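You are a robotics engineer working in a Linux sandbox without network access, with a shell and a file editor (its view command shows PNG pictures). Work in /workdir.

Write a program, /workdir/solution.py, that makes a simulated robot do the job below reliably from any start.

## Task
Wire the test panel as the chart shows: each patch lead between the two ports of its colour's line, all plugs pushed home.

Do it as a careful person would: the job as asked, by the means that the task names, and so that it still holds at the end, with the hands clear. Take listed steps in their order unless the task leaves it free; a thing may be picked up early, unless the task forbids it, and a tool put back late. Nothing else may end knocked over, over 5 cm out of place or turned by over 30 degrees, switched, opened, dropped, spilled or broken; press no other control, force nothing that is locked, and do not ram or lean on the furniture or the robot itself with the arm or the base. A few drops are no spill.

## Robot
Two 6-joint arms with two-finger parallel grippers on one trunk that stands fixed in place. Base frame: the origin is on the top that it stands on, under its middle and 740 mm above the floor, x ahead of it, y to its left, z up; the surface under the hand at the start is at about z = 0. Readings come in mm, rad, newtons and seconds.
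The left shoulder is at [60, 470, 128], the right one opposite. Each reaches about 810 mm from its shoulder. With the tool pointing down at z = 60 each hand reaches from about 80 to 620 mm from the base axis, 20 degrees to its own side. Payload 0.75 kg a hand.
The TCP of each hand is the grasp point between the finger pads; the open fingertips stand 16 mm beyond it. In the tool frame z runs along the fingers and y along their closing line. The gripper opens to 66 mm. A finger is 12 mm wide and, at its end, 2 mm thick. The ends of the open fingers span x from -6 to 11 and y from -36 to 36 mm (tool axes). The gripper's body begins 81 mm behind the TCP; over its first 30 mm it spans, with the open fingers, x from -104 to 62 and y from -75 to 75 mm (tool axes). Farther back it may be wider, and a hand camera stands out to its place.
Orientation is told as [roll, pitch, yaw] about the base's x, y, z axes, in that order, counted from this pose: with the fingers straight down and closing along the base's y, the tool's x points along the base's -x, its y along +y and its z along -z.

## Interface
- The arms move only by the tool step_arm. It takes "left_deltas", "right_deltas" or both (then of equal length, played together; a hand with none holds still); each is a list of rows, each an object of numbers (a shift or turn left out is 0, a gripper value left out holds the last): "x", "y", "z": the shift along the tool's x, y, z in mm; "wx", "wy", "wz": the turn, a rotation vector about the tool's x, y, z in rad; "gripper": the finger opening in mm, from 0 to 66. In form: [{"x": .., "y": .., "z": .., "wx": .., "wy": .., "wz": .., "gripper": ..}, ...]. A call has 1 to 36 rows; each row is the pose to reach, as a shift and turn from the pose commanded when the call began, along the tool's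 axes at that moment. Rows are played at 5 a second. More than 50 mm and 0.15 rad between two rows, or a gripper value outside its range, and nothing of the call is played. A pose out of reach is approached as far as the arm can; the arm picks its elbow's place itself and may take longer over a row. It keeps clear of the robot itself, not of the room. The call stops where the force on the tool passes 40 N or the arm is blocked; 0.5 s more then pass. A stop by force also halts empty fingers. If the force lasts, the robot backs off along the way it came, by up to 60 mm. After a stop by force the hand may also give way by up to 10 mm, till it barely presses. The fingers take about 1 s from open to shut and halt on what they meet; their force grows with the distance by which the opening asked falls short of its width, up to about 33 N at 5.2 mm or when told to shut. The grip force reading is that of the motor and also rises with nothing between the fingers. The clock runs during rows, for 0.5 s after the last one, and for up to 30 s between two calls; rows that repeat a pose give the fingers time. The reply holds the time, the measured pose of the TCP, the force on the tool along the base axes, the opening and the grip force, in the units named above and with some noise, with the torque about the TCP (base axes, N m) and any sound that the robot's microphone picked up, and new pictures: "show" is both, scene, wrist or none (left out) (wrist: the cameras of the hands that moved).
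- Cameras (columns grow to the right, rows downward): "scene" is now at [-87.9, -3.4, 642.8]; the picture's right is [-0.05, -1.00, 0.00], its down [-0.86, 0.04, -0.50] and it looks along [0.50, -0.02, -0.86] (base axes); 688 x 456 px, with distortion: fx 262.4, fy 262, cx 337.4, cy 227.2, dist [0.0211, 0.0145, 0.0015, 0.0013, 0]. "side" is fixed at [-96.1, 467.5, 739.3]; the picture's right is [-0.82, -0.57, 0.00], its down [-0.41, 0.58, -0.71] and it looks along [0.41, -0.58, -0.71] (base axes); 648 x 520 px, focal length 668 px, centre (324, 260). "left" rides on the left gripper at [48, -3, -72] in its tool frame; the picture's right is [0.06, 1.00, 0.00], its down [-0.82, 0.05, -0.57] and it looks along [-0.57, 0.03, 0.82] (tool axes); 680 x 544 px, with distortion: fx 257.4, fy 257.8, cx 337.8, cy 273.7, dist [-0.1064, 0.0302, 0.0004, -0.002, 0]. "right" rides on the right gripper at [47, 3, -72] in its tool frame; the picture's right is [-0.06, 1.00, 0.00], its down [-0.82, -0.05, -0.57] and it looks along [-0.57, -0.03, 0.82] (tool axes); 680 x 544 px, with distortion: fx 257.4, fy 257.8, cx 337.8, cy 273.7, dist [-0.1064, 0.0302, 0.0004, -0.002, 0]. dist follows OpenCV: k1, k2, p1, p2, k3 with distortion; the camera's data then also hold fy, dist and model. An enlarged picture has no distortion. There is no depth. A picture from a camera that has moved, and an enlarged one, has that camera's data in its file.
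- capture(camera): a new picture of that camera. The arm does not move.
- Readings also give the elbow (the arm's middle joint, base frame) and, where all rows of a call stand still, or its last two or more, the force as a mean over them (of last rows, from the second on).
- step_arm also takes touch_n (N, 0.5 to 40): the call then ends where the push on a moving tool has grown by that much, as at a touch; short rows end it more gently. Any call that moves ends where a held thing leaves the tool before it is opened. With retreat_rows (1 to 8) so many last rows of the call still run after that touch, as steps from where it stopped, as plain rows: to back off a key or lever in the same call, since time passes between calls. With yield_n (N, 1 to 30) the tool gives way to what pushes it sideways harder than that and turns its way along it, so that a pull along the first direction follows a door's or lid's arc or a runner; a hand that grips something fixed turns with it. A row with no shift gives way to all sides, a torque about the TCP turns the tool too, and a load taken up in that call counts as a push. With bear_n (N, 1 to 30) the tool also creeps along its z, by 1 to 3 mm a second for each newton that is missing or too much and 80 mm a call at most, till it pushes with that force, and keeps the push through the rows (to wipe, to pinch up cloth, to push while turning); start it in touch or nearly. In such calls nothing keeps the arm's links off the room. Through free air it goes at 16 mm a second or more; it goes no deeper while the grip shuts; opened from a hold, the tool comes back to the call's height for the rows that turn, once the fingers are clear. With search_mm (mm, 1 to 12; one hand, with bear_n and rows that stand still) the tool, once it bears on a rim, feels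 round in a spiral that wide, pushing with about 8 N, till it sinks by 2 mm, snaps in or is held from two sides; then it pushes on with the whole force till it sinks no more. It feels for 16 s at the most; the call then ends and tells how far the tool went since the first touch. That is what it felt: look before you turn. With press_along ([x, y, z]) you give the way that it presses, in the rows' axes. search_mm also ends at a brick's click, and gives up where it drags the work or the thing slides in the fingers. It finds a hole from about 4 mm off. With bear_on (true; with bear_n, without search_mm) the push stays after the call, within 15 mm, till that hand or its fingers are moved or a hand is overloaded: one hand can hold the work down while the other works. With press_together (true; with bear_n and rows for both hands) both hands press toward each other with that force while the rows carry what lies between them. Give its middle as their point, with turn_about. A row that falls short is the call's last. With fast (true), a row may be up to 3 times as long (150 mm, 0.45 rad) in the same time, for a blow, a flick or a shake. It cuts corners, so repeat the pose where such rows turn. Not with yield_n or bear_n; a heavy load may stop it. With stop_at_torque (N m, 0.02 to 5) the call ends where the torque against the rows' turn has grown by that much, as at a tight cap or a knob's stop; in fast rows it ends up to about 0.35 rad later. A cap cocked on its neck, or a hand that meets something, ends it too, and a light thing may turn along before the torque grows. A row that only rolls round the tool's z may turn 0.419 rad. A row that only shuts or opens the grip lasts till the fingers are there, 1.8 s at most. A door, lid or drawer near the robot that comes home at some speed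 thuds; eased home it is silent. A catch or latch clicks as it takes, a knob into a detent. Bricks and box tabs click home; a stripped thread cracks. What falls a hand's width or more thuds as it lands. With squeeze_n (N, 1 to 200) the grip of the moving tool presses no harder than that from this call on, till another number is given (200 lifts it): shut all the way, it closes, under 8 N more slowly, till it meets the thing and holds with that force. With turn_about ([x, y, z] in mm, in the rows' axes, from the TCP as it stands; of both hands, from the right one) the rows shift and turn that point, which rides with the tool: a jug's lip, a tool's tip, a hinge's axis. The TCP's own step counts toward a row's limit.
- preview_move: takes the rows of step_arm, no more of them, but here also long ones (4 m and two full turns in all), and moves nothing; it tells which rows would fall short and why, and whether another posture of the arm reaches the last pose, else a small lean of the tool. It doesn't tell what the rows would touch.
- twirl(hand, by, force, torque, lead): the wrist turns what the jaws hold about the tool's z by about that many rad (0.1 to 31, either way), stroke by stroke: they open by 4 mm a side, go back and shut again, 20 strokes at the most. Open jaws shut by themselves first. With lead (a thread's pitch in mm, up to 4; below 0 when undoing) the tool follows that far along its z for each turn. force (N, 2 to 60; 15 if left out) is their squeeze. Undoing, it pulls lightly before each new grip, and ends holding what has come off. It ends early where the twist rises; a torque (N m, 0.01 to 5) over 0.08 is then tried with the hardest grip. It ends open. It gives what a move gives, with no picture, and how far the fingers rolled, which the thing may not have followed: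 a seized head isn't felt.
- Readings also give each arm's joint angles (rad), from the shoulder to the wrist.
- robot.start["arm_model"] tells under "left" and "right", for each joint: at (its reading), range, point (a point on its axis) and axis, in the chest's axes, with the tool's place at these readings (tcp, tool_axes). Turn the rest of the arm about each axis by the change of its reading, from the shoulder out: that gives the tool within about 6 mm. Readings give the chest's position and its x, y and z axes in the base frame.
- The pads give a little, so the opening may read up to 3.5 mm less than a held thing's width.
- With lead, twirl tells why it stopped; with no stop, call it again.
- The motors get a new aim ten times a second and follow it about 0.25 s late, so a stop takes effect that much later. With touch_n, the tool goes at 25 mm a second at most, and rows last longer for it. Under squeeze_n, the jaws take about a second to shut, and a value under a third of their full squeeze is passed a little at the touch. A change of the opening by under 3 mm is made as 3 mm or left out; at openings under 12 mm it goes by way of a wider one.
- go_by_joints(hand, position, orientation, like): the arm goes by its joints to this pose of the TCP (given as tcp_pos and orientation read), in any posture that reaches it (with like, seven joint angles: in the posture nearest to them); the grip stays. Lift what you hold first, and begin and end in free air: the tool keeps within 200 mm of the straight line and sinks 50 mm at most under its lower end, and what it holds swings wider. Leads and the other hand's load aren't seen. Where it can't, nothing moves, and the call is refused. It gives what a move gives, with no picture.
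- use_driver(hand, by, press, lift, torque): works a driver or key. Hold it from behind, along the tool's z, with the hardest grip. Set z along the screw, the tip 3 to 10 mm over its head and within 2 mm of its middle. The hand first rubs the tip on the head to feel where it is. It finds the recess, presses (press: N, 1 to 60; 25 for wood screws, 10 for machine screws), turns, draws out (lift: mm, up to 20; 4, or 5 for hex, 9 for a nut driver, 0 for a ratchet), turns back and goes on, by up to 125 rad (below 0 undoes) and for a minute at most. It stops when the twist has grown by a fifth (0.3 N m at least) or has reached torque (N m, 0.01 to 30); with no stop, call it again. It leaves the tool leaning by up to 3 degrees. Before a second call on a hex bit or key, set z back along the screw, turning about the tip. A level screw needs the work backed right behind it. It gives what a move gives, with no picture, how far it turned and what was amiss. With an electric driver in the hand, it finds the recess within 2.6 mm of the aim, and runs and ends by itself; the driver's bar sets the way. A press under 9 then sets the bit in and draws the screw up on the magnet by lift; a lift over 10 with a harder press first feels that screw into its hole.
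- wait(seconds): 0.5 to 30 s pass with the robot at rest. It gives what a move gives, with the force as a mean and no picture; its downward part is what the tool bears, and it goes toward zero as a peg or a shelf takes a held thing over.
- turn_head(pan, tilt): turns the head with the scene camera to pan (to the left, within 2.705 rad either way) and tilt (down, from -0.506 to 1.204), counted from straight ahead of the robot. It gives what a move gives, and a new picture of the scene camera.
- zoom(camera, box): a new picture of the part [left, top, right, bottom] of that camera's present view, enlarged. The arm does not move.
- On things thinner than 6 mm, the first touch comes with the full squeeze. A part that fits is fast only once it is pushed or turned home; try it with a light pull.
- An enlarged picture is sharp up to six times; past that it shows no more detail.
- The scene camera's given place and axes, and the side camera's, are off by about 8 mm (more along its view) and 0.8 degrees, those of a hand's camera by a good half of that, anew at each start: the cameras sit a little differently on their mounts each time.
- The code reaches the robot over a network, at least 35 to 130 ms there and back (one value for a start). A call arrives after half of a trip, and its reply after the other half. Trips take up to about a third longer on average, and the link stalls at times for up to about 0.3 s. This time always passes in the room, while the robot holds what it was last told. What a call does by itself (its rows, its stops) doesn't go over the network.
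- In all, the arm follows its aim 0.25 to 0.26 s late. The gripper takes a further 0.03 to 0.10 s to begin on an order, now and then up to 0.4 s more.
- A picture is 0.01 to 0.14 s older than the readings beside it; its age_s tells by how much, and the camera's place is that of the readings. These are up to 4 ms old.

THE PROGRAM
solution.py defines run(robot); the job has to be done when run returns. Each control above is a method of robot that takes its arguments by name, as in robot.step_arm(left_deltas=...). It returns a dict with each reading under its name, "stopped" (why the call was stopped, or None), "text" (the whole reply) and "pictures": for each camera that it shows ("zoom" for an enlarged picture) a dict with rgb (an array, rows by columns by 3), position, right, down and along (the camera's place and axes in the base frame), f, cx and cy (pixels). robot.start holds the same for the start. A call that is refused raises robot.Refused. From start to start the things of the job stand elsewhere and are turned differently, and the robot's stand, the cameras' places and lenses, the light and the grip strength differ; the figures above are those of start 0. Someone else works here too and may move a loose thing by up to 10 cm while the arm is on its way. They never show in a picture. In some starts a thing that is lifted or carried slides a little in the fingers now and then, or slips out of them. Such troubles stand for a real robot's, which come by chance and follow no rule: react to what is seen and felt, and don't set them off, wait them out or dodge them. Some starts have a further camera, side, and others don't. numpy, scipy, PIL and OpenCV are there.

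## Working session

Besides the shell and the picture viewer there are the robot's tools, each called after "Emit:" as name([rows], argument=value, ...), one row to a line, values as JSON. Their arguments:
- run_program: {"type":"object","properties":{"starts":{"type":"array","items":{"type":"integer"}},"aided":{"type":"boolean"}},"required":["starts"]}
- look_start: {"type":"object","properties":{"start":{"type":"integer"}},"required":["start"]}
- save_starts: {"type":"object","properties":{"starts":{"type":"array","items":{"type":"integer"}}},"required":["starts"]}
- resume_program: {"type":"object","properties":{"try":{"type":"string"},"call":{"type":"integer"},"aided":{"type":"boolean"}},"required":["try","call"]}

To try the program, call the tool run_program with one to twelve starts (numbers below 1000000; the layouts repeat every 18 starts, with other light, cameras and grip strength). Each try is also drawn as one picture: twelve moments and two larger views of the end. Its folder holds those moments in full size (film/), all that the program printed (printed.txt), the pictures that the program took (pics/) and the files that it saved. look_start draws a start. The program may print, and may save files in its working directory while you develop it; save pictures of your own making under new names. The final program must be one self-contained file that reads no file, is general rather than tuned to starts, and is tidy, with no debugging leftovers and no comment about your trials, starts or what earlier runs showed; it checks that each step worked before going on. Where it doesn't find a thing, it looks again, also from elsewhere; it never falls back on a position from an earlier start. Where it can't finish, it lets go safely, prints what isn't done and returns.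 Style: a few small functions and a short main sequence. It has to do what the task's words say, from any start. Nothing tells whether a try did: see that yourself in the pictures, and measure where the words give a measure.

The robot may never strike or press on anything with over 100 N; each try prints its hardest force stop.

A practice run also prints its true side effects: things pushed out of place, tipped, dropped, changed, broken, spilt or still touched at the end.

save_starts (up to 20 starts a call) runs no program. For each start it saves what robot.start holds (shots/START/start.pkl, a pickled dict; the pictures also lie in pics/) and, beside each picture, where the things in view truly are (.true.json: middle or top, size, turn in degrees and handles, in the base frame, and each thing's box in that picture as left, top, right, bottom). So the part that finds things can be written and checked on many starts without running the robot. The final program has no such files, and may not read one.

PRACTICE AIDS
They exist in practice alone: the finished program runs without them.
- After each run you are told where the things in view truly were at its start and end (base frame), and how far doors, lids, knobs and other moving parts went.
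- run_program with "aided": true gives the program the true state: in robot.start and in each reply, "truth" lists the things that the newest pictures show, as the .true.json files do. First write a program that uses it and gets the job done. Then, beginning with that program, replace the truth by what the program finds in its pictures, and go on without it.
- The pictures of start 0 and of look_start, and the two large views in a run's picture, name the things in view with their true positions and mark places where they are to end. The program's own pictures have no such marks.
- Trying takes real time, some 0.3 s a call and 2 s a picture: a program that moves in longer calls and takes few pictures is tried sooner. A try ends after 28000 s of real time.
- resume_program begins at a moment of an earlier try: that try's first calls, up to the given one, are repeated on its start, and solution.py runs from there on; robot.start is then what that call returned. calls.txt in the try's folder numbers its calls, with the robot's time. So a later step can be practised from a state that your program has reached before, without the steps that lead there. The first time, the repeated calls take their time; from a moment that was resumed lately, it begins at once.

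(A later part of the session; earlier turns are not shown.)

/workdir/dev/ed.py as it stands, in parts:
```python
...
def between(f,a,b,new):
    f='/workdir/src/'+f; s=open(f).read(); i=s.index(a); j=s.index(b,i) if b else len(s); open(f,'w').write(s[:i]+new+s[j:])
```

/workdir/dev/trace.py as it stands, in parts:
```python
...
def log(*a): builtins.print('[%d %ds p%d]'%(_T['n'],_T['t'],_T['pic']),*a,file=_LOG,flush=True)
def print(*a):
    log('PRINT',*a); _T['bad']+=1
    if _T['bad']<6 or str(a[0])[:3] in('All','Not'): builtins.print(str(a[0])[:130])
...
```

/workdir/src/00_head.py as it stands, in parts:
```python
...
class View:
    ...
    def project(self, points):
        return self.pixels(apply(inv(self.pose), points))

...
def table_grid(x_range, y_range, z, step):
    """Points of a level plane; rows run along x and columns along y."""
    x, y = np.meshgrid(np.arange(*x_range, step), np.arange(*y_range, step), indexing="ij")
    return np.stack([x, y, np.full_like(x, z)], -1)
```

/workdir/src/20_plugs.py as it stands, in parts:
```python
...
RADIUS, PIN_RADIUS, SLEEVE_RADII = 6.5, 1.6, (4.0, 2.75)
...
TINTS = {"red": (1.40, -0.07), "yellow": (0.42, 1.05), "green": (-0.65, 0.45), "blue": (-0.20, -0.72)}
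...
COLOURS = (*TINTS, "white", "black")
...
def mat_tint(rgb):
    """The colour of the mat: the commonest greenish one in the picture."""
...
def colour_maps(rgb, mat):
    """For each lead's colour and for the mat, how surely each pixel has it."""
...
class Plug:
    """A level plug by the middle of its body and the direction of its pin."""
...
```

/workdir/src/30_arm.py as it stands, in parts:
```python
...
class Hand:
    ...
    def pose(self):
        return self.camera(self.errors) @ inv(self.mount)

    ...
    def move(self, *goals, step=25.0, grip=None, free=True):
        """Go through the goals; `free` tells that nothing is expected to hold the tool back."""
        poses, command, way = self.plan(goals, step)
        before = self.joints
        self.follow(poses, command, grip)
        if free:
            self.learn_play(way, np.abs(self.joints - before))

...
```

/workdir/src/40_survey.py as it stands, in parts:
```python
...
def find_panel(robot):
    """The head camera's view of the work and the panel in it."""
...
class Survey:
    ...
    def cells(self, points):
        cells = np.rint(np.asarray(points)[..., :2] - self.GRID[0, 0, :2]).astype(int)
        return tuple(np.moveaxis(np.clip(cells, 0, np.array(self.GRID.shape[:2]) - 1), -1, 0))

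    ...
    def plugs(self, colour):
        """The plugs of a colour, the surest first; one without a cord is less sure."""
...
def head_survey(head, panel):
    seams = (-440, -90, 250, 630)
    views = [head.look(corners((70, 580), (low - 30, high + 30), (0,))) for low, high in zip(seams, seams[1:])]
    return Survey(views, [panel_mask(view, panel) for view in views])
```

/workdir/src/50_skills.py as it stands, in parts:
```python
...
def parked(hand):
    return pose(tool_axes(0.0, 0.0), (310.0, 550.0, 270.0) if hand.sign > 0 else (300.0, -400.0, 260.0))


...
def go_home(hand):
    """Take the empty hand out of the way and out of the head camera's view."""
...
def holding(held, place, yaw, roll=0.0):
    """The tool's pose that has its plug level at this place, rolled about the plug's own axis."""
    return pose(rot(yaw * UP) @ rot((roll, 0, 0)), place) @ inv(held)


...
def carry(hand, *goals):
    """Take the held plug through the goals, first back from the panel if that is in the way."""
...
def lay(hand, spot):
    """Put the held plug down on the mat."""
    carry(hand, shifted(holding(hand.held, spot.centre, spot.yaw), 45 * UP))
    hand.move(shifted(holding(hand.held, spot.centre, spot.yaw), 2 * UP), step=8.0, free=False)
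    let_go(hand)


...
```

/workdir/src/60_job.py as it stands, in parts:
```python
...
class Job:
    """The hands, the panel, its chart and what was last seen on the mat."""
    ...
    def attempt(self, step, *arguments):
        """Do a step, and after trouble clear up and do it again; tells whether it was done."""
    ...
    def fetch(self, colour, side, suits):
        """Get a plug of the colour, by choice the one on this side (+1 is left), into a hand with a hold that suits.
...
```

```bash
cd /workdir && cat src/60_job.py dev/trace.py dev/lib.py dev/sv.py dev/hv.py dev/ed.py dev/build.sh
```

```text
# ---------------------------------------------------------------- the job

TRIES = 6
CORD_REACH = 250.0
LANE_WIDTH = 85.0


class Job:
    """The hands, the panel, its chart and what was last seen on the mat."""

    def __init__(self, hands, head, panel):
        self.hands, self.head, self.panel = hands, head, panel
        self.chart, self.survey, self.tried = read_chart(head, panel), None, []

    def attempt(self, step, *arguments):
        """Do a step, and after trouble clear up and do it again; tells whether it was done."""
        for _ in range(TRIES):
            try:
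                follow_panel(self.head, self.panel)
                step(*arguments)
                return True
            except Trouble as trouble:
                print(f"{step.__name__}: {trouble}")
            finally:
                for hand in self.hands:
                    self.put_down(hand)
                    go_home(hand)
        return False

    def put_down(self, hand):
        """Lay a plug that is still in the hand back on the mat."""
        if hand.held is not None and has_plug(hand):
            try:
                if hand.panel.distance(apply(hand.pose @ hand.held, [TIP])) < 15:
                    draw_out(hand)
                lay(hand, self.free_spot(hand, self.hands))
            except Trouble as trouble:
                print(f"put_down: {trouble}")

    def ports(self, colour):
        return [port for port, wanted in enumerate(self.chart) if wanted == colour]

    def loose_plugs(self, colour):
        """The plugs of a colour that lie on the mat, as the head's camera or else a hand's finds them."""
        count = len(set(self.ports(colour)) - self.panel.plugged)
        self.survey = head_survey(self.head, self.panel)
        found = self.survey.plugs(colour)
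        for hand, x, y in itertools.product(self.hands, (self.panel.middle[0] - 70, 230.0), (60.0, 200.0, 340.0, 480.0)):
            if found and found[0].score > 0.78:
                break
            if hand.reaches(pose(tool_axes(0.0, 0.0), (x, hand.sign * y, 130.0))) and hand.sign * y > -400:
                found = distinct(found + hand_survey(hand, x, hand.sign * y).plugs(colour), 0.6)
                go_home(hand)
        if not found:
            raise Trouble(f"no loose {colour} plug is to be seen")
        return [plug for plug in found[:count] if plug.score > min(0.78, found[0].score - 0.05)]

    def grip_cost(self, plug, grip):
        """Bad are an unsure plug, cords where the fingers go, an odd grip and whatever was tried before."""
        tool = grasp_pose(plug, grip)
        cords = self.survey.share(self.survey.leads, plug, grip.along + np.arange(-7, 8), np.arange(10, 16))
        oddness = 0.2 * abs(grip.tilt - PLAIN_GRIP.tilt) + 0.03 * grip.turn + 0.01 * abs(grip.along - PLAIN_GRIP.along)
        tried = sum(0.3 / (1 + np.sum((tool[:3, 3] - place) ** 2) / 16) for place in self.tried)
        return 1 - plug.score + 1.5 * cords + oddness + tried

    def free_spot(self, hand, takers):
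        """A clear place nearby for the held plug, where one of the takers can grasp it well."""
        anchors = [self.panel.port(port) for port in self.ports(self.colour) if port in self.panel.plugged]
        here = (hand.pose @ hand.held)[:3, 3]

        def cost(spot):
            crowd = self.survey.share(1 - self.survey.plans["mat"], spot, np.arange(-30, 31, 2), np.arange(1, 22, 2))
            taut = sum(max(np.linalg.norm(spot.centre - anchor) - CORD_REACH, 0.0) for anchor in anchors)
            return 3 * crowd + (np.linalg.norm(spot.centre - here) + 10 * taut) / 400 + 0.3 * abs(spot.yaw - self.panel.yaw)

        spots = [Plug(self.colour, self.panel.point(u, RADIUS - PORT_Z, out), self.panel.yaw + turn)
                 for u in range(-510, 301, 15) for out in (85, 105, 130, 160) for turn in (0.0, -0.5, 0.5, -1.0, 1.0)]
        for spot in sorted(spots, key=cost):
            if (can_grasp(hand, holding(hand.held, spot.centre, spot.yaw))
                    and any(can_grasp(taker, grasp_pose(spot, PLAIN_GRIP), 0.8) for taker in takers)):
                return spot
        raise Trouble(f"there is no place to lay the {self.colour} plug")

    def pull_free(self, plug):
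        """Draw a plug that no hand can take into the open by its cord."""
        u, _, out = self.panel.local(plug.centre)
        shift = self.panel.point(np.clip(u, -480, 250), RADIUS - PORT_Z, 120) - plug.centre
        for piece, hand, grip in itertools.product(self.survey.cord(plug), self.hands, GRIPS):
            tool = grasp_pose(piece, grip._replace(along=0.0))
            if self.grip_cost(piece, grip) < 1.3 and can_grasp(hand, tool) and fits(hand, shifted(tool, shift + 12 * UP)):
                self.tried.append(tool[:3, 3])
                drag_cord(hand, tool, shift)
                return go_home(hand)
        raise Trouble(f"the {plug.colour} plug lies where no hand can take it")

    def fetch(self, colour, side, suits):
        """Get a plug of the colour, by choice the one on this side (+1 is left), into a hand with a hold that suits.

        A plug that cannot be taken so is first laid where it can.  Returns the hand.
        """
        good = {(hand, grip) for hand in self.hands for grip in GRIPS if grip.turn == 0 and grip.tilt > 0.1 and suits(hand, held_by(grip))}
        self.colour = colour
        for _ in range(4):
            plugs = sorted(self.loose_plugs(colour), key=lambda plug: -side * plug.centre[1])
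            options = sorted(itertools.product(self.hands, plugs, GRIPS), key=lambda option: (
                self.grip_cost(*option[1:]) + 0.35 * (option[::2] not in good) + 0.3 * plugs.index(option[1])))
            hand, plug, grip = next((option for option in options if can_grasp(option[0], grasp_pose(*option[1:]))), (None,) * 3)
            if hand is None:
                self.pull_free(plugs[0])
                continue
            self.tried.append(grasp_pose(plug, grip)[:3, 3])
            take(hand, plug, grip)
            if (hand, grip) in good:
                return hand
            lay(hand, self.free_spot(hand, [taker for taker in self.hands if (taker, PLAIN_GRIP) in good]))
            go_home(hand)
        raise Trouble(f"the {colour} plug did not come within reach")

    def set_aside(self, colour, y):
        """Lay a whole lead out of the way, to the left of the panel."""
        hand, spot = self.fetch(colour, 1, lambda hand, held: hand.sign > 0), Plug(colour, (400.0, y, RADIUS), 0.0)
        hang_over(hand, spot)
        lay(hand, spot)
        go_home(hand)
        if any(plug.centre[1] < self.panel.port(0)[1] for plug in self.loose_plugs(colour)):
            raise Trouble(f"the {colour} lead has not come along as a whole")

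    def wire(self, port):
        plug_in(self.fetch(self.chart[port], -1, lambda hand, held: port_roll(hand, held, port) is not None), port)

    def clear_the_way(self, order):
        """Set aside each lead that lies where the cord of an earlier one is going to hang."""
        survey, limit, blocking = head_survey(self.head, self.panel), -np.inf, []
        for colour in order:
            if any(plug.centre[1] < limit for plug in survey.plugs(colour)[:2] if plug.score > 0.78):
                blocking.append(colour)
            limit = max(limit, self.panel.port(self.ports(colour)[0])[1] + 25)
        for lane, colour in enumerate(blocking):
            self.attempt(self.set_aside, colour, min(survey.left_edge(), 600.0) - LANE_WIDTH * (len(blocking) - lane))


def wire_panel(robot, hands):
    """Wire the leads from right to left, so that no cord comes to lie on a plug that is still to be taken."""
    for hand in hands:
        hand.move(parked(hand), step=35.0)
    job = Job(hands, *find_panel(robot))
    for hand in hands:
        hand.panel = job.panel
        if not job.attempt(calibrate, hand):
            raise Trouble(f"the {hand.side} hand could not be set up")
    order = list(dict.fromkeys(job.chart))[::-1]
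    job.attempt(job.clear_the_way, order)
    ports = [port for colour in order for port in job.ports(colour)[::-1]]
    for port in ports:
        job.attempt(job.wire, port)
    return [f"port {port + 1} ({job.chart[port]})" for port in ports if port not in job.panel.plugged]


def run(robot):
    hands = [Hand(robot, side) for side in ("left", "right")]
    try:
        missing = wire_panel(robot, hands)
        print("Not done: " + ", ".join(missing) if missing else "All twelve plugs are home.")
    except Trouble as trouble:
        print(f"Not done: {trouble}")


import pickle, time, builtins, traceback, functools
np.set_printoptions(precision=1,suppress=True,linewidth=220)
_LOG=open('log.txt','w'); KEPT=[]; _T={'n':0,'t':0,'pic':0,'bad':0}
def log(*a): builtins.print('[%d %ds p%d]'%(_T['n'],_T['t'],_T['pic']),*a,file=_LOG,flush=True)
def print(*a):
    log('PRINT',*a); _T['bad']+=1
    if _T['bad']<6 or str(a[0])[:3] in('All','Not'): builtins.print(str(a[0])[:130])
def keep(tag,view,**extra):
    d=dict(view.__dict__); d['rgb']=cv2.imencode('.jpg',view.rgb,[1,97,cv2.IMWRITE_JPEG_SAMPLING_FACTOR,cv2.IMWRITE_JPEG_SAMPLING_FACTOR_444])[1]; KEPT.append((tag,d,dict(extra,n=_T['n'])))
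def tw(a,b): return twist_to(a,b)*[1,1,1,57.3,57.3,57.3]
def pl(p): return '%s(%.0f,%.0f,%.0f|%.2f)'%(p.colour,*p.centre[:2],np.degrees(p.yaw),p.score)
class _Spy:
    def __init__(s,r): s._r=r; s.start=r.start; s.Refused=r.Refused
    def __getattr__(s,k):
        f=getattr(s._r,k)
        def g(**kw):
            _T['n']+=1; r=f(**kw); _T['t']=r.get('time_s',_T['t']); _T['pic']+=bool(r.get('pictures'))
            h=[l for l in r.get('text','').split('\n') if 'heard' in l]
            if r.get('stopped') or (h and 'snap' not in h[0]): log('   !!',r.get('stopped'),h)
            return r
        return g
def _wrap(owner,name,before=None,after=None):
    f=owner[name] if isinstance(owner,dict) else getattr(owner,name)
    @functools.wraps(f)
    def g(*a,**k):
        s=before(*a,**k) if before else None
        r=f(*a,**k)
        if after: after(r,s,*a,**k)
        return r
    owner.__setitem__(name,g) if isinstance(owner,dict) else setattr(owner,name,g)
G=globals()
def _pitch(h): return np.degrees(np.arctan2(-h[2,0],-h[0,0]))
_wrap(G,'find_panel',after=lambda r,s,robot:(log('panel',r[1].middle,np.degrees(r[1].yaw)),KEPT.append(('panel',dict(middle=r[1].middle,yaw=r[1].yaw,face=r[1].face),{}))))
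_wrap(G,'read_chart',after=lambda r,s,*a:log('chart',r))
_wrap(G,'follow_panel',after=lambda r,s,h,p:log('follow',p.middle[:2],round(np.degrees(p.yaw),2),p.agreeing))
_wrap(G,'calibrate',after=lambda r,s,h:log('calibrated',h.side,h.errors[:3],np.degrees(h.errors[6:12]),tw(h.mount,h.told_mount)))
_wrap(G,'head_survey',after=lambda r,s,h,p:[keep('survey',v,middle=p.middle,yaw=p.yaw,plugged=set(p.plugged)) for v in r.views])
_wrap(G,'hand_survey',after=lambda r,s,h,x,y:(log('hand survey',h.side,x,y),keep('handsurvey',r.views[0])))
_wrap(Survey,'plugs',after=lambda r,s,S,c:log('  seen',*map(pl,r)))
_wrap(Job,'wire',before=lambda j,p:log('== WIRE',p,j.chart[p]))
_wrap(Job,'set_aside',before=lambda j,*a:log('== ASIDE',*a))
_wrap(G,'take',before=lambda h,p,g:log('  take',h.side,pl(p),np.degrees(g[:2]),g.along),after=lambda r,s,h,p,g:log('   width',h.width,h.held[:3,3]))
_wrap(G,'sight',after=lambda r,s,h,p:log('   sight',pl(r),'moved %.1f'%np.linalg.norm(r.centre-p.centre)))
_wrap(G,'lay',before=lambda h,s:log('  lay',h.side,pl(s)))
_wrap(G,'fit_held',after=lambda r,s,v,m,h:(log('   held',r[0][:3,3],'pitch %.1f score %.2f'%(_pitch(r[0]),r[1]),'tip moved',apply(r[0],TIP)-apply(h,TIP)),keep('held',v,mount=m,before=h,held=r[0],score=r[1])))
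_wrap(G,'line_up',before=lambda h,port,roll,aim:log('  line up',port,round(np.degrees(roll)),aim))
def _tip(h,port): return h.panel.local(apply(h.pose@h.held,TIP))-[PORT_U[port],0,0]
_P=[]
_wrap(Hand,'press',after=lambda r,s,h,g,p,w,f:_P.append('%g:%.1f%s'%(f,tip_out(h),'*'*('snap' in h.reading['text']))))
_wrap(G,'push',before=lambda h,port,*a:(_P.clear(),log('   tip',_tip(h,port))),after=lambda r,s,h,port,*a:log('   push',r,' '.join(_P),_tip(h,port)))
_R=[]
_wrap(Panel,'register',after=lambda r,s,*a,**k:_R.append(r[1]))
def _loc(r,s,h,v,lost=False):
    d=tw(v.pose,s)
    if not r or np.linalg.norm(d[:3])>2.5 or h.held is not None and _R[-1]<120: log('    locate',r,_R[-1],d)
_wrap(Hand,'locate',before=lambda h,v,lost=False:v.pose,after=_loc)
_run=run
def run(robot):
    t=time.time()
    try: _run(_Spy(robot))
    except Exception: log(traceback.format_exc()); raise
    finally: log('END real',round(time.time()-t),'cpu',round(time.process_time())); pickle.dump(KEPT,open('kept.pkl','wb'))
_wrap(G,'drag_cord',before=lambda h,t,s:log('  DRAG',h.side,t[:3,3],s))
_J=[]
_wrap(Job,'__init__',before=lambda j,*a:_J.append(j))
def _final(r,s,*a):
    j=_J[0]; follow_panel(j.head,j.panel); p=j.panel
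    for u in (-185,0,185): keep('final',j.head.look(p.point(*corners((u-110,u+110),(-40,40),(0,60)).T)),middle=p.middle,yaw=p.yaw,plugged=set(p.plugged))
    for v in head_survey(j.head,p).views: pass
_wrap(G,'wire_panel',after=_final)
import glob,sys
import time
sys.path.insert(0,'/workdir'); sys.path.insert(0,'/workdir/dev')
for _f in sorted(glob.glob('/workdir/src/*.py')): exec(compile(open(_f).read(),_f,'exec'))
from util import *; from mont import mont
np.set_printoptions(precision=2,suppress=True,linewidth=200)
def kept(d):
    out=[]
    for tag,dd,ex in pickle.load(open(d+'/kept.pkl','rb')):
        if 'rgb' in dd:
            v=View.__new__(View); v.__dict__.update(dd); v.rgb=cv2.imdecode(dd['rgb'],1)
        elif tag=='panel': v=Panel(dd['middle'],dd['yaw']); v.face=dd['face']
        else: v=dd
        out.append((tag,v,ex))
    return out
def bgr(v,g=1.0): return np.uint8(255*(v.rgb[:,:,::-1]/255.)**g).copy()
class FakeHead:
    def __init__(s,views): s.v=list(views)
    def look(s,p): return s.v.pop(0)
PAL={'red':(0,0,255),'yellow':(0,220,255),'green':(0,200,0),'blue':(255,80,0),'white':(255,255,255),'black':(200,0,200),'mat':(50,50,50)}
def _old_draw(S):
    im=np.uint8(np.clip(sum(S.plans[c][...,None]*PAL[c] for c in PAL),0,255))
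    r,l=(np.nan_to_num(v.sample(v.rgb,S.grid)) for v in S.views[:2]); ph=np.uint8(255*(np.where(S.grid[...,1:2]<0,r,l)[:,:,::-1]/255)**.8)
    im,ph=im[::-1,::-1].copy(),ph[::-1,::-1].copy(); H,W=im.shape[:2]
    for c in COLOURS:
        for p in S.plugs[c]:
            a,b=[(int(W-1-(q[1]-S.origin[1])),int(H-1-(q[0]-S.origin[0]))) for q in p.at(np.array([0,32.]))]
            cv2.line(ph,a,b,(255,0,255),1); cv2.putText(ph,f'{p.score:.2f}',(a[0]-14,a[1]+22),0,.4,PAL[c])
    return np.hstack([ph,im])
class FakeRobot:
    def __init__(s,n=0): s.start=pickle.load(open(f'/workdir/shots/{n}/start.pkl','rb'))
def plan_img(views,xr=(100,520),yr=(-440,620),s=1.0):
    import warnings; warnings.simplefilter('ignore')
    g=table_grid(xr,yr,RADIUS,1/s)
    im=np.nanmax([v.sample(v.rgb,g) for v in views],0); im=np.uint8(np.nan_to_num(im))[::-1,::-1,::-1].copy()
    for y in range(-400,700,100): cv2.putText(im,str(y),(int((yr[1]-y)*s)-10,im.shape[0]-5),0,.45,(0,255,255))
    for x in range(100,600,100): cv2.putText(im,str(x),(0,int((xr[1]-x)*s)+4),0,.45,(0,255,255))
    return im
def surveys(d):
    K=[(v,e) for t,v,e in kept(d) if t=='survey']
    return [([v for v,e in K[i:i+3]],K[i][1]) for i in range(0,len(K),3)]
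def job_at(d,n,start=0):
    d=glob.glob('runs/'+d.replace('_','_start'))[0]
    P=[v for t,v,e in kept(d) if t=='panel'][0]; V,e=next((V,e) for V,e in surveys(d) if e['n']>=n)
    P.place(e['middle'],e['yaw']); P.plugged=e['plugged']
    R=FakeRobot(start); H=[Hand(R,s) for s in ('left','right')]
    for h in H: h.panel=P
    J=Job.__new__(Job); J.hands,J.panel,J.tried=H,P,[]; J.chart='black red red yellow black white yellow green white blue blue green'.split()
    J.survey=head_survey(FakeHead(V),P)
    return J
import sys; sys.path.insert(0,'dev'); from lib import *
# sv.py ylo yhi dir:n,n,... (call numbers; nearest survey at or after)
yr=tuple(map(float,sys.argv[1:3])); ims=[]
for a in sys.argv[3:]:
    d,ns=a.split(':'); d=glob.glob('runs/'+d.replace('_','_start'))[0]; S=surveys(d)
    for n in ns.split(','):
        V,e=next(((V,e) for V,e in S if e['n']>=int(n)),S[-1]); im=plan_img(V,yr=yr); cv2.putText(im,'%s n=%d'%(d[5:],e['n']),(40,14),0,.5,(255,255,255)); ims.append(im)
mont('view/a.png',ims,max(1,int(1500//ims[0].shape[1])))
import sys; sys.path.insert(0,'dev'); from lib import *
ims=[]; pts,_=plug_edges()
for a in sys.argv[1:]:
    d,ns=a.split(':'); d=glob.glob('runs/'+d.replace('_','_start'))[0]; K=[(v,e) for t,v,e in kept(d) if t=='held']
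    for n in ns.split(','):
        v,e=next((v,e) for v,e in K if e['n']>=int(n)); im=bgr(v,.8)
        for p in v.pixels(apply(inv(e['mount'])@e['held'],pts)): cv2.circle(im,tuple(map(int,p)),3,(255,0,255),-1)
        cv2.putText(im,'%s %d %.2f'%(d[5:],e['n'],e['score']),(5,25),0,.9,(0,255,255),2); ims.append(im)
mont('view/a.png',ims,4,300)
def sub(f,a,b,n=1):
    f='/workdir/src/'+f; s=open(f).read(); assert a in s,(f,a); open(f,'w').write(s.replace(a,b,n))
def between(f,a,b,new):
    f='/workdir/src/'+f; s=open(f).read(); i=s.index(a); j=s.index(b,i) if b else len(s); open(f,'w').write(s[:i]+new+s[j:])
#!/bin/bash
# build.sh [dev files...] : production source followed by development overrides
cd /workdir; cat src/*.py "$@" > solution.py; python3 -m py_compile solution.py
```

```bash
cd /workdir && ls runs | tail -30 && ls runs/019_start43 runs/019_start43/film | head -40 && free -m && df -h /workdir | tail -1 && python3 dev/sv.py -440 620 019_43:0,120,200,300,420,800
```

```text
008_start16
008_start17
008_start2
008_start7
009_start0
009_start12
009_start7
010_start0
011_start0
012_start10
013_start10
013_start12
014_start12
015_start12
016_start15
017_start15
018_start19
018_start33
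019_start36
019_start38
019_start39
019_start40
019_start41
019_start42
019_start43
019_start46
019_start48
019_start49
019_start50
019_start53
runs/019_start43:
calls.txt
film
film.png
kept.pkl
log.txt
pics
printed.txt
solution.py

runs/019_start43/film:
00_0s.png
01_32s.png
02_86s.png
03_126s.png
04_185s.png
05_294s.png
06_408s.png
07_632s.png
08_743s.png
09_869s.png
10_1070s.png
11_1206s.png
               total        used        free      shared  buff/cache   available
Mem:            3984         347        3414          13         455        3637
Swap:              0           0           0
/dev/vda        252G  3.8G   78G   5% /
```

View /workdir/start0/pics/000_side.png

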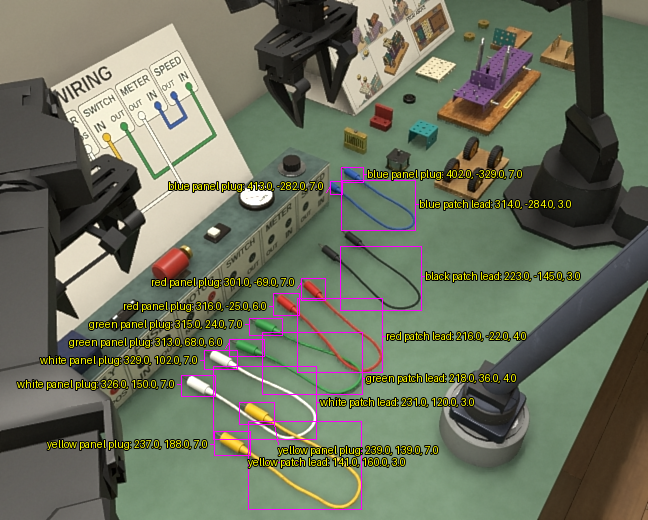

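View /workdir/view/a.png

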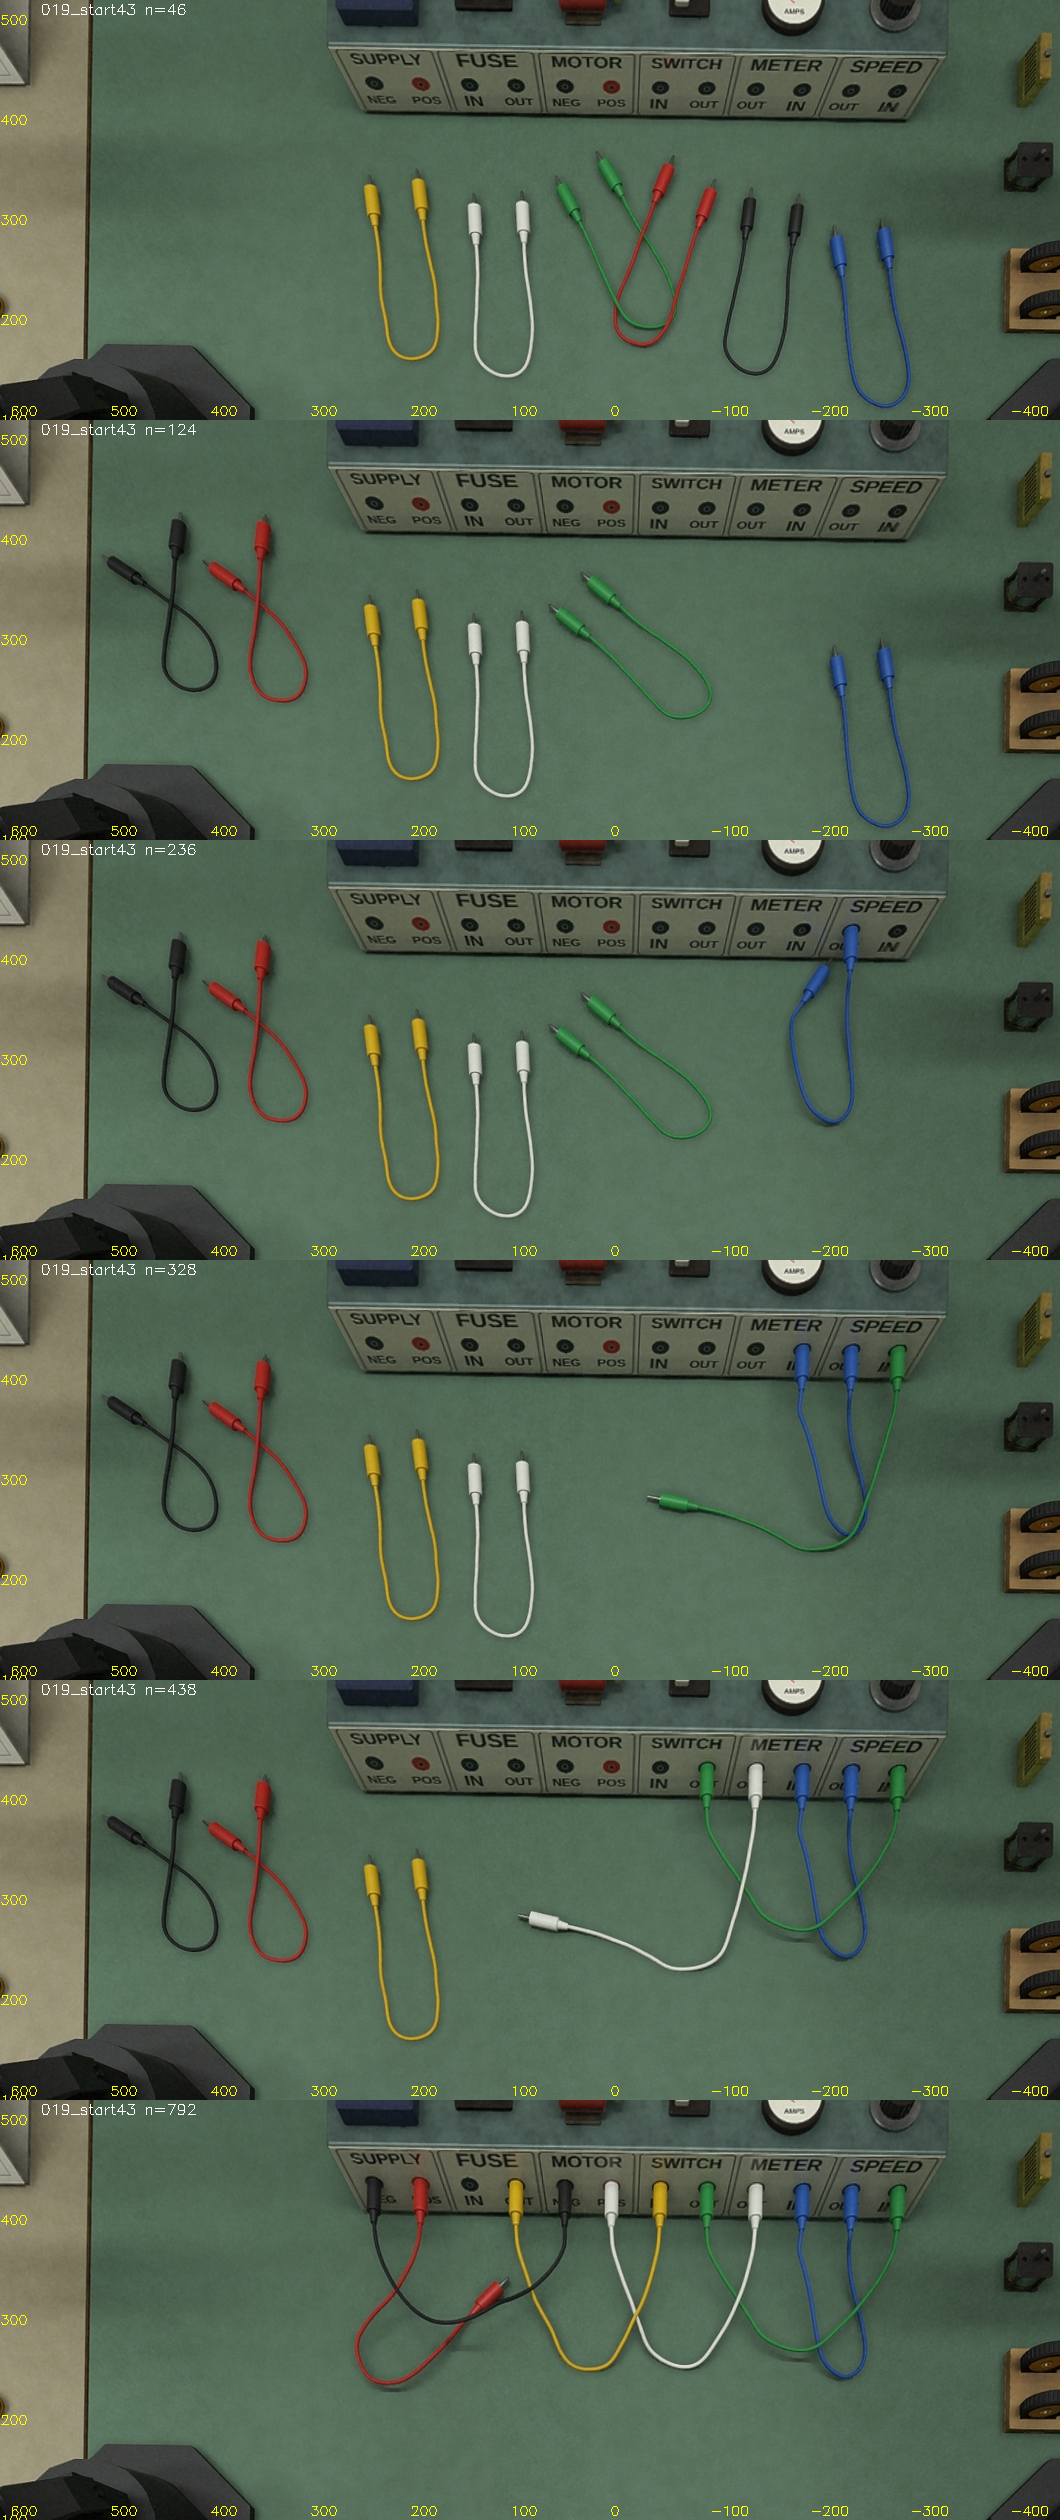

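```bash
cd /workdir && for s in 36 39 41 43 46 48 50 53; do echo "--- $s"; grep -E "take|width|held|PRINT|!!|DRAG|lay|WIRE" runs/019_start$s/log.txt | awk '/WIRE 9/{f=1} /WIRE 11/{f=0} f' | cut -c1-130 | head -8; done
```

```text
--- 36
[174 259s p71] == WIRE 9 blue
[177 259s p74]   DRAG left [ 331.2 -174.6   16. ] [-58.6  -1.1   0. ]
[183 279s p74]    !! stopped in row 8 (left hand): the held thing left the tool; the commanded pose is now the measured one []
[184 281s p74] PRINT wire: the left hand was stopped: stopped in row 8 (left hand): the held thing left the tool; the commanded po
[187 289s p75] == WIRE 9 blue
[190 289s p78]   DRAG right [ 336.8 -168.    16.7] [-72.9  -1.3   0. ]
[203 318s p81]   take right blue(304,-200,-103|0.98) [20.  0.] -2.0
[213 340s p83]    width 11.5 [-2.3 -0.  13.1]
--- 39
[153 227s p66] == WIRE 9 blue
[156 227s p69]   take right blue(355,-148,-15|0.97) [28.  0.] -2.0
[166 247s p71]    width 11.7 [-2.5  0.  14.7]
[167 247s p72]    held [-10.   -0.2  18.9] pitch -28.0 score 0.37 tip moved [-7.5 -0.2  4.2]
[173 255s p75]    held [-10.   -0.2  18.9] pitch -27.7 score 0.42 tip moved [-0.2  0.  -0.2]
[178 259s p78]    held [-10.   -0.1  18.5] pitch -27.8 score 0.41 tip moved [-0.   0.1 -0.4]
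--- 41
[153 220s p66] == WIRE 9 blue
[156 220s p69]   take right blue(406,-172,-25|0.97) [28.  0.] -2.0
[166 240s p71]    width 11.5 [-1.6 -0.  14. ]
[167 240s p72]    held [-11.7  -0.4  18.8] pitch -28.3 score 0.37 tip moved [-10.   -0.4   4.9]
[173 249s p75]    held [-11.7  -0.4  18.8] pitch -28.0 score 0.39 tip moved [-0.   0.  -0.1]
[178 253s p78]    held [-11.7  -0.4  19. ] pitch -28.5 score 0.39 tip moved [0.1 0.  0.3]
--- 43
[173 269s p71] == WIRE 9 blue
[176 269s p74]   take right blue(360,-201,-18|0.98) [28.  0.] -2.0
[186 290s p76]    width 11.8 [-2.6 -0.  14.7]
[187 290s p77]    held [-6.5 -1.  26.4] pitch -52.5 score 0.26 tip moved [ 3.8 -1.  20.8]
[193 298s p80]    held [-4.8 -0.8 23.5] pitch -56.0 score 0.27 tip moved [ 3.   0.2 -1.9]
[198 303s p83]    held [-7.3 -1.  27.6] pitch -53.0 score 0.29 tip moved [-3.6 -0.2  3.3]
[224 341s p87]    held [-6.2  0.1 35. ] pitch -65.2 score 0.21 tip moved [ 6.3  1.1 10.5]
[229 346s p90]    held [-12.5   1.1  46.3] pitch -64.6 score 0.22 tip moved [-6.6  0.9 11.1]
--- 46
[173 264s p71] == WIRE 9 blue
[176 264s p74]   take right blue(393,-191,-18|0.98) [28.  0.] -2.0
[186 285s p76]    width 11.9 [-2.4 -0.  14.2]
[187 285s p77]    held [-11.2  -0.3  17.7] pitch -29.1 score 0.27 tip moved [-8.5 -0.3  3.9]
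[193 292s p80]    held [-11.   -0.3  17.2] pitch -29.1 score 0.30 tip moved [ 0.2  0.  -0.4]
[198 297s p83]    held [-10.8  -0.3  17.6] pitch -30.2 score 0.30 tip moved [0.5 0.  0.6]
--- 48
[191 296s p76] == WIRE 9 blue
[194 296s p79]   take right blue(337,-205,-35|0.92) [38.  0.] 2.0
[204 319s p81]    width 11.9 [ 2.2 -0.  14.1]
[205 319s p82]    held [-0.4 -0.2 19.5] pitch -39.1 score 0.38 tip moved [-2.3 -0.2  5.8]
[211 328s p85]    held [-0.5 -0.1 21. ] pitch -45.2 score 0.39 tip moved [2.  0.1 3.7]
[216 333s p88]    held [-0.5 -0.1 21.3] pitch -45.2 score 0.46 tip moved [-0.   0.   0.3]
--- 50
[155 237s p66] == WIRE 9 blue
[158 237s p69]   take right blue(424,-150,-20|0.99) [28.  0.] -2.0
[168 258s p71]    width 11.5 [-2.7 -0.  14.9]
[169 258s p72]    held [-15.7  -0.1  23.2] pitch -28.8 score 0.27 tip moved [-12.8  -0.1   8.6]
[175 266s p75]    held [-13.9  -0.3  20.4] pitch -29.5 score 0.28 tip moved [ 1.9 -0.2 -2.5]
[180 271s p78]    held [-17.   -0.3  10.5] pitch -26.1 score 0.33 tip moved [ -3.9   0.  -11.4]
[195 291s p82]    held [-15.2  -0.2  22.3] pitch -27.3 score 0.31 tip moved [ 2.1  0.1 12.4]
[200 297s p85]    held [-16.6   0.1   9.8] pitch -25.4 score 0.32 tip moved [ -1.9   0.2 -13.3]
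--- 53
[174 282s p71] == WIRE 9 blue
[177 282s p74]   take right blue(318,-234,-67|0.97) [20.  0.] -2.0
[187 304s p76]    width 11.6 [-2.1 -0.  13.3]
[188 304s p77]    held [-2.1 -0.1 13.5] pitch -19.5 score 0.48 tip moved [-0.1 -0.1 -0. ]
[194 314s p80]    held [-2.1 -0.  13.5] pitch -19.5 score 0.49 tip moved [0.  0.1 0. ]
[199 321s p83]    held [-2.  -0.1 13.2] pitch -19.5 score 0.47 tip moved [ 0.1  0.  -0.3]
```

```bash
cd /workdir && sed -n '/WIRE 9/,/WIRE 11/p' runs/019_start41/log.txt | cut -c1-160; sed -n '153,170p' runs/019_start41/calls.txt | cut -c1-260; ls runs/019_start41/pics | sed -n '60,90p' | tr '\n' ' '
```

```text
[153 220s p66] == WIRE 9 blue
[156 220s p69]   seen blue(406,-172,-25|0.97)
[156 220s p69]   take right blue(406,-172,-25|0.97) [28.  0.] -2.0
[158 226s p70]    sight blue(406,-171,-25|0.96) moved 0.3
[160 229s p71]    sight blue(409,-172,-24|0.95) moved 2.6
[166 240s p71]    width 11.5 [-1.6 -0.  14. ]
[167 240s p72]    held [-11.7  -0.4  18.8] pitch -28.3 score 0.37 tip moved [-10.   -0.4   4.9]
[170 247s p73]   line up 9 0 (0, 0)
[173 249s p75]    held [-11.7  -0.4  18.8] pitch -28.0 score 0.39 tip moved [-0.   0.  -0.1]
[178 253s p78]    held [-11.7  -0.4  19. ] pitch -28.5 score 0.39 tip moved [0.1 0.  0.3]
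[182 258s p80]    tip [-1.1  0.8  1.7]
[197 279s p80]    push True 0:0.3 0:-2.3 0:-2.5 3:-4.1 3:-5.0 3:-5.3 6:-7.9 6:-9.4 6:-9.7 9:-10.5 9:-10.6 12:-11.0 15:-15.1* 15:-15.2 -2:-15.0 [  0.1  -0.5 -15.
[201 286s p81] follow [447.9  19.1] -0.52 396
[201 286s p81] == WIRE 11 green
153 220.6 s zoom
154 221.4 s zoom
155 221.7 s zoom
156 222.0 s zoom
157 226.6 s step_arm
158 226.8 s capture
159 229.1 s step_arm
160 229.3 s capture
161 231.5 s step_arm
162 233.1 s step_arm
163 234.9 s step_arm
164 236.5 s step_arm
165 237.9 s step_arm
166 240.7 s step_arm
167 240.9 s zoom
168 244.4 s step_arm
169 244.7 s capture
170 247.1 s step_arm
044_zoom.png 047_right.json 047_right.png 048_zoom.json 048_zoom.png 050_zoom.json 050_zoom.png 051_zoom.json 051_zoom.png 052_zoom.json 052_zoom.png 053_zoom.json 053_zoom.png 054_zoom.json 054_zoom.png 056_zoom.json 056_zoom.png 057_zoom.json 057_zoom.png 058_zoom.json 058_zoom.png 061_left.json 061_left.png 063_left.json 063_left.png 088_zoom.json 088_zoom.png 089_zoom.json 089_zoom.png 090_zoom.json 090_zoom.png 
```

```bash
cd /workdir && python3 - <<'E'
import sys; sys.path.insert(0,'dev'); from ed import *
# memory: float32 projections, no stacking
between('40_survey.py','''    GRID = table_grid((50.0''','''    def cells(self''','''    GRID = np.float32(table_grid((50.0, 600.0), (-440.0, 630.0), RADIUS, 1.0))

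    def __init__(self, views, hidden):
        self.views, self.maps, self.plans = views, [], {}
        self.best, margin = np.zeros(self.GRID.shape[:2], np.uint8), np.full(self.GRID.shape[:2], -np.inf, np.float32)
        for index, (view, mask) in enumerate(zip(views, hidden)):
            self.maps.append({name: np.float32(image * ~mask) for name, image in colour_maps(view.rgb, mat_tint(view.rgb)).items()})
            pixels = np.vstack([np.float32(view.project(strip)) for strip in np.array_split(self.GRID, 20)])
            inside = np.minimum(pixels, np.float32(view.rgb.shape[1::-1]) - pixels).min(2)
            self.best[inside > margin], margin = index, np.maximum(margin, inside)
            for name, image in self.maps[-1].items():
                plan = cv2.remap(image, pixels, None, cv2.INTER_LINEAR)
                self.plans[name] = np.where(self.best == index, plan, self.plans.get(name, plan))
        tinted = np.max([self.plans[colour] for colour in TINTS], 0)
        self.leads = np.max([tinted, self.plans["white"], self.plans["black"] * (1 - cv2.dilate(tinted, np.ones((9, 9))))], 0)

''')
E
cat > dev/e15.py <<'E'

def hang2(hand,spot,pts):
    def high(*place):
        options = (holding(hand.held, place, 0.0, -hand.sign * roll) for roll in np.radians((0, 20, 30, 40, 50)))
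        return next(filter(hand.reaches, options), holding(hand.held, place, 0.0))
    (x, y, _), start = spot.centre, hand.pose[1, 3]
    carry(hand, high(300, start, 200), high(300, start, 350))
    hand.move(high(max(x - 70,290), y + pts[0][1], 350), high(x + pts[0][0], y + pts[0][1], 350), step=20.0)
    for p in pts: hand.move(high(x+p[0],y+p[1],p[2]),step=15.0)
def W(s): return [(60,s*45,310),(0,s*45,265),(-70,s*45,170),(-70,0,120)]
def W3(s): return [(60,s*55,310),(0,s*55,265),(-70,s*55,170),(-80,s*55,90),(-70,0,70)]
VAR={'A':(-1,W(1)),'B':(1,W(-1)),'C':(-1,W(-1)),'D':(-1,W3(1)),'E':(1,W3(-1))}
def wire_panel(robot,hands):
    for hand in hands: hand.move(parked(hand), step=35.0)
    job = Job(hands, *find_panel(robot))
    for hand in hands: hand.panel = job.panel
    job.attempt(calibrate, hands[0]); job.hands=hands[:1]
    k=int(abs(robot.start['left_tcp_pos'][0])*10)%5
    for i,(c,y) in enumerate((('yellow',470),('white',365),('red',260),('green',155))):
        name='ABCDE'[(k+i)%5]; side,pts=VAR[name]; log('VAR',c,name)
        try:
            hand=job.fetch(c,side,lambda h,held:True); spot=Plug(c,(min(360.,job.panel.middle[0]-90) if y<350 else 360.,y,RADIUS),0.)
            hang2(hand,spot,pts); lay(hand,spot)
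        except Trouble as t: print(t)
        go_home(hands[0])
    head_survey(job.head,job.panel)
    return []
E
dev/build.sh dev/trace.py dev/e15.py; python3 - <<'E'
import sys,resource,time; sys.path.insert(0,'dev'); from lib import *
print(resource.getrusage(0).ru_maxrss/1e3)
t=time.time(); J=job_at('019_43',100); print(time.time()-t,resource.getrusage(0).ru_maxrss/1e3, [ (c,[round(p.score,2) for p in J.survey.plugs(c)]) for c in COLOURS], J.survey.views[0].rgb.shape)
print(resource.getrusage(0).ru_maxrss/1e3)
E
tail -1 runs/019_start43/log.txt
```

```text
122.36
0.8735105991363525 247.716 [('red', [np.float64(0.96), np.float64(0.93)]), ('yellow', [np.float64(0.99), np.float64(0.99)]), ('green', [np.float64(0.98), np.float64(0.98)]), ('blue', [np.float64(0.99), np.float64(0.98)]), ('white', [np.float64(0.98), np.float64(0.98)]), ('black', [np.float64(0.95), np.float64(0.91), np.float64(0.74), np.float64(0.7)])] (452, 688, 3)
247.716
[792 1203s p270] END real 1655 cpu 105
```

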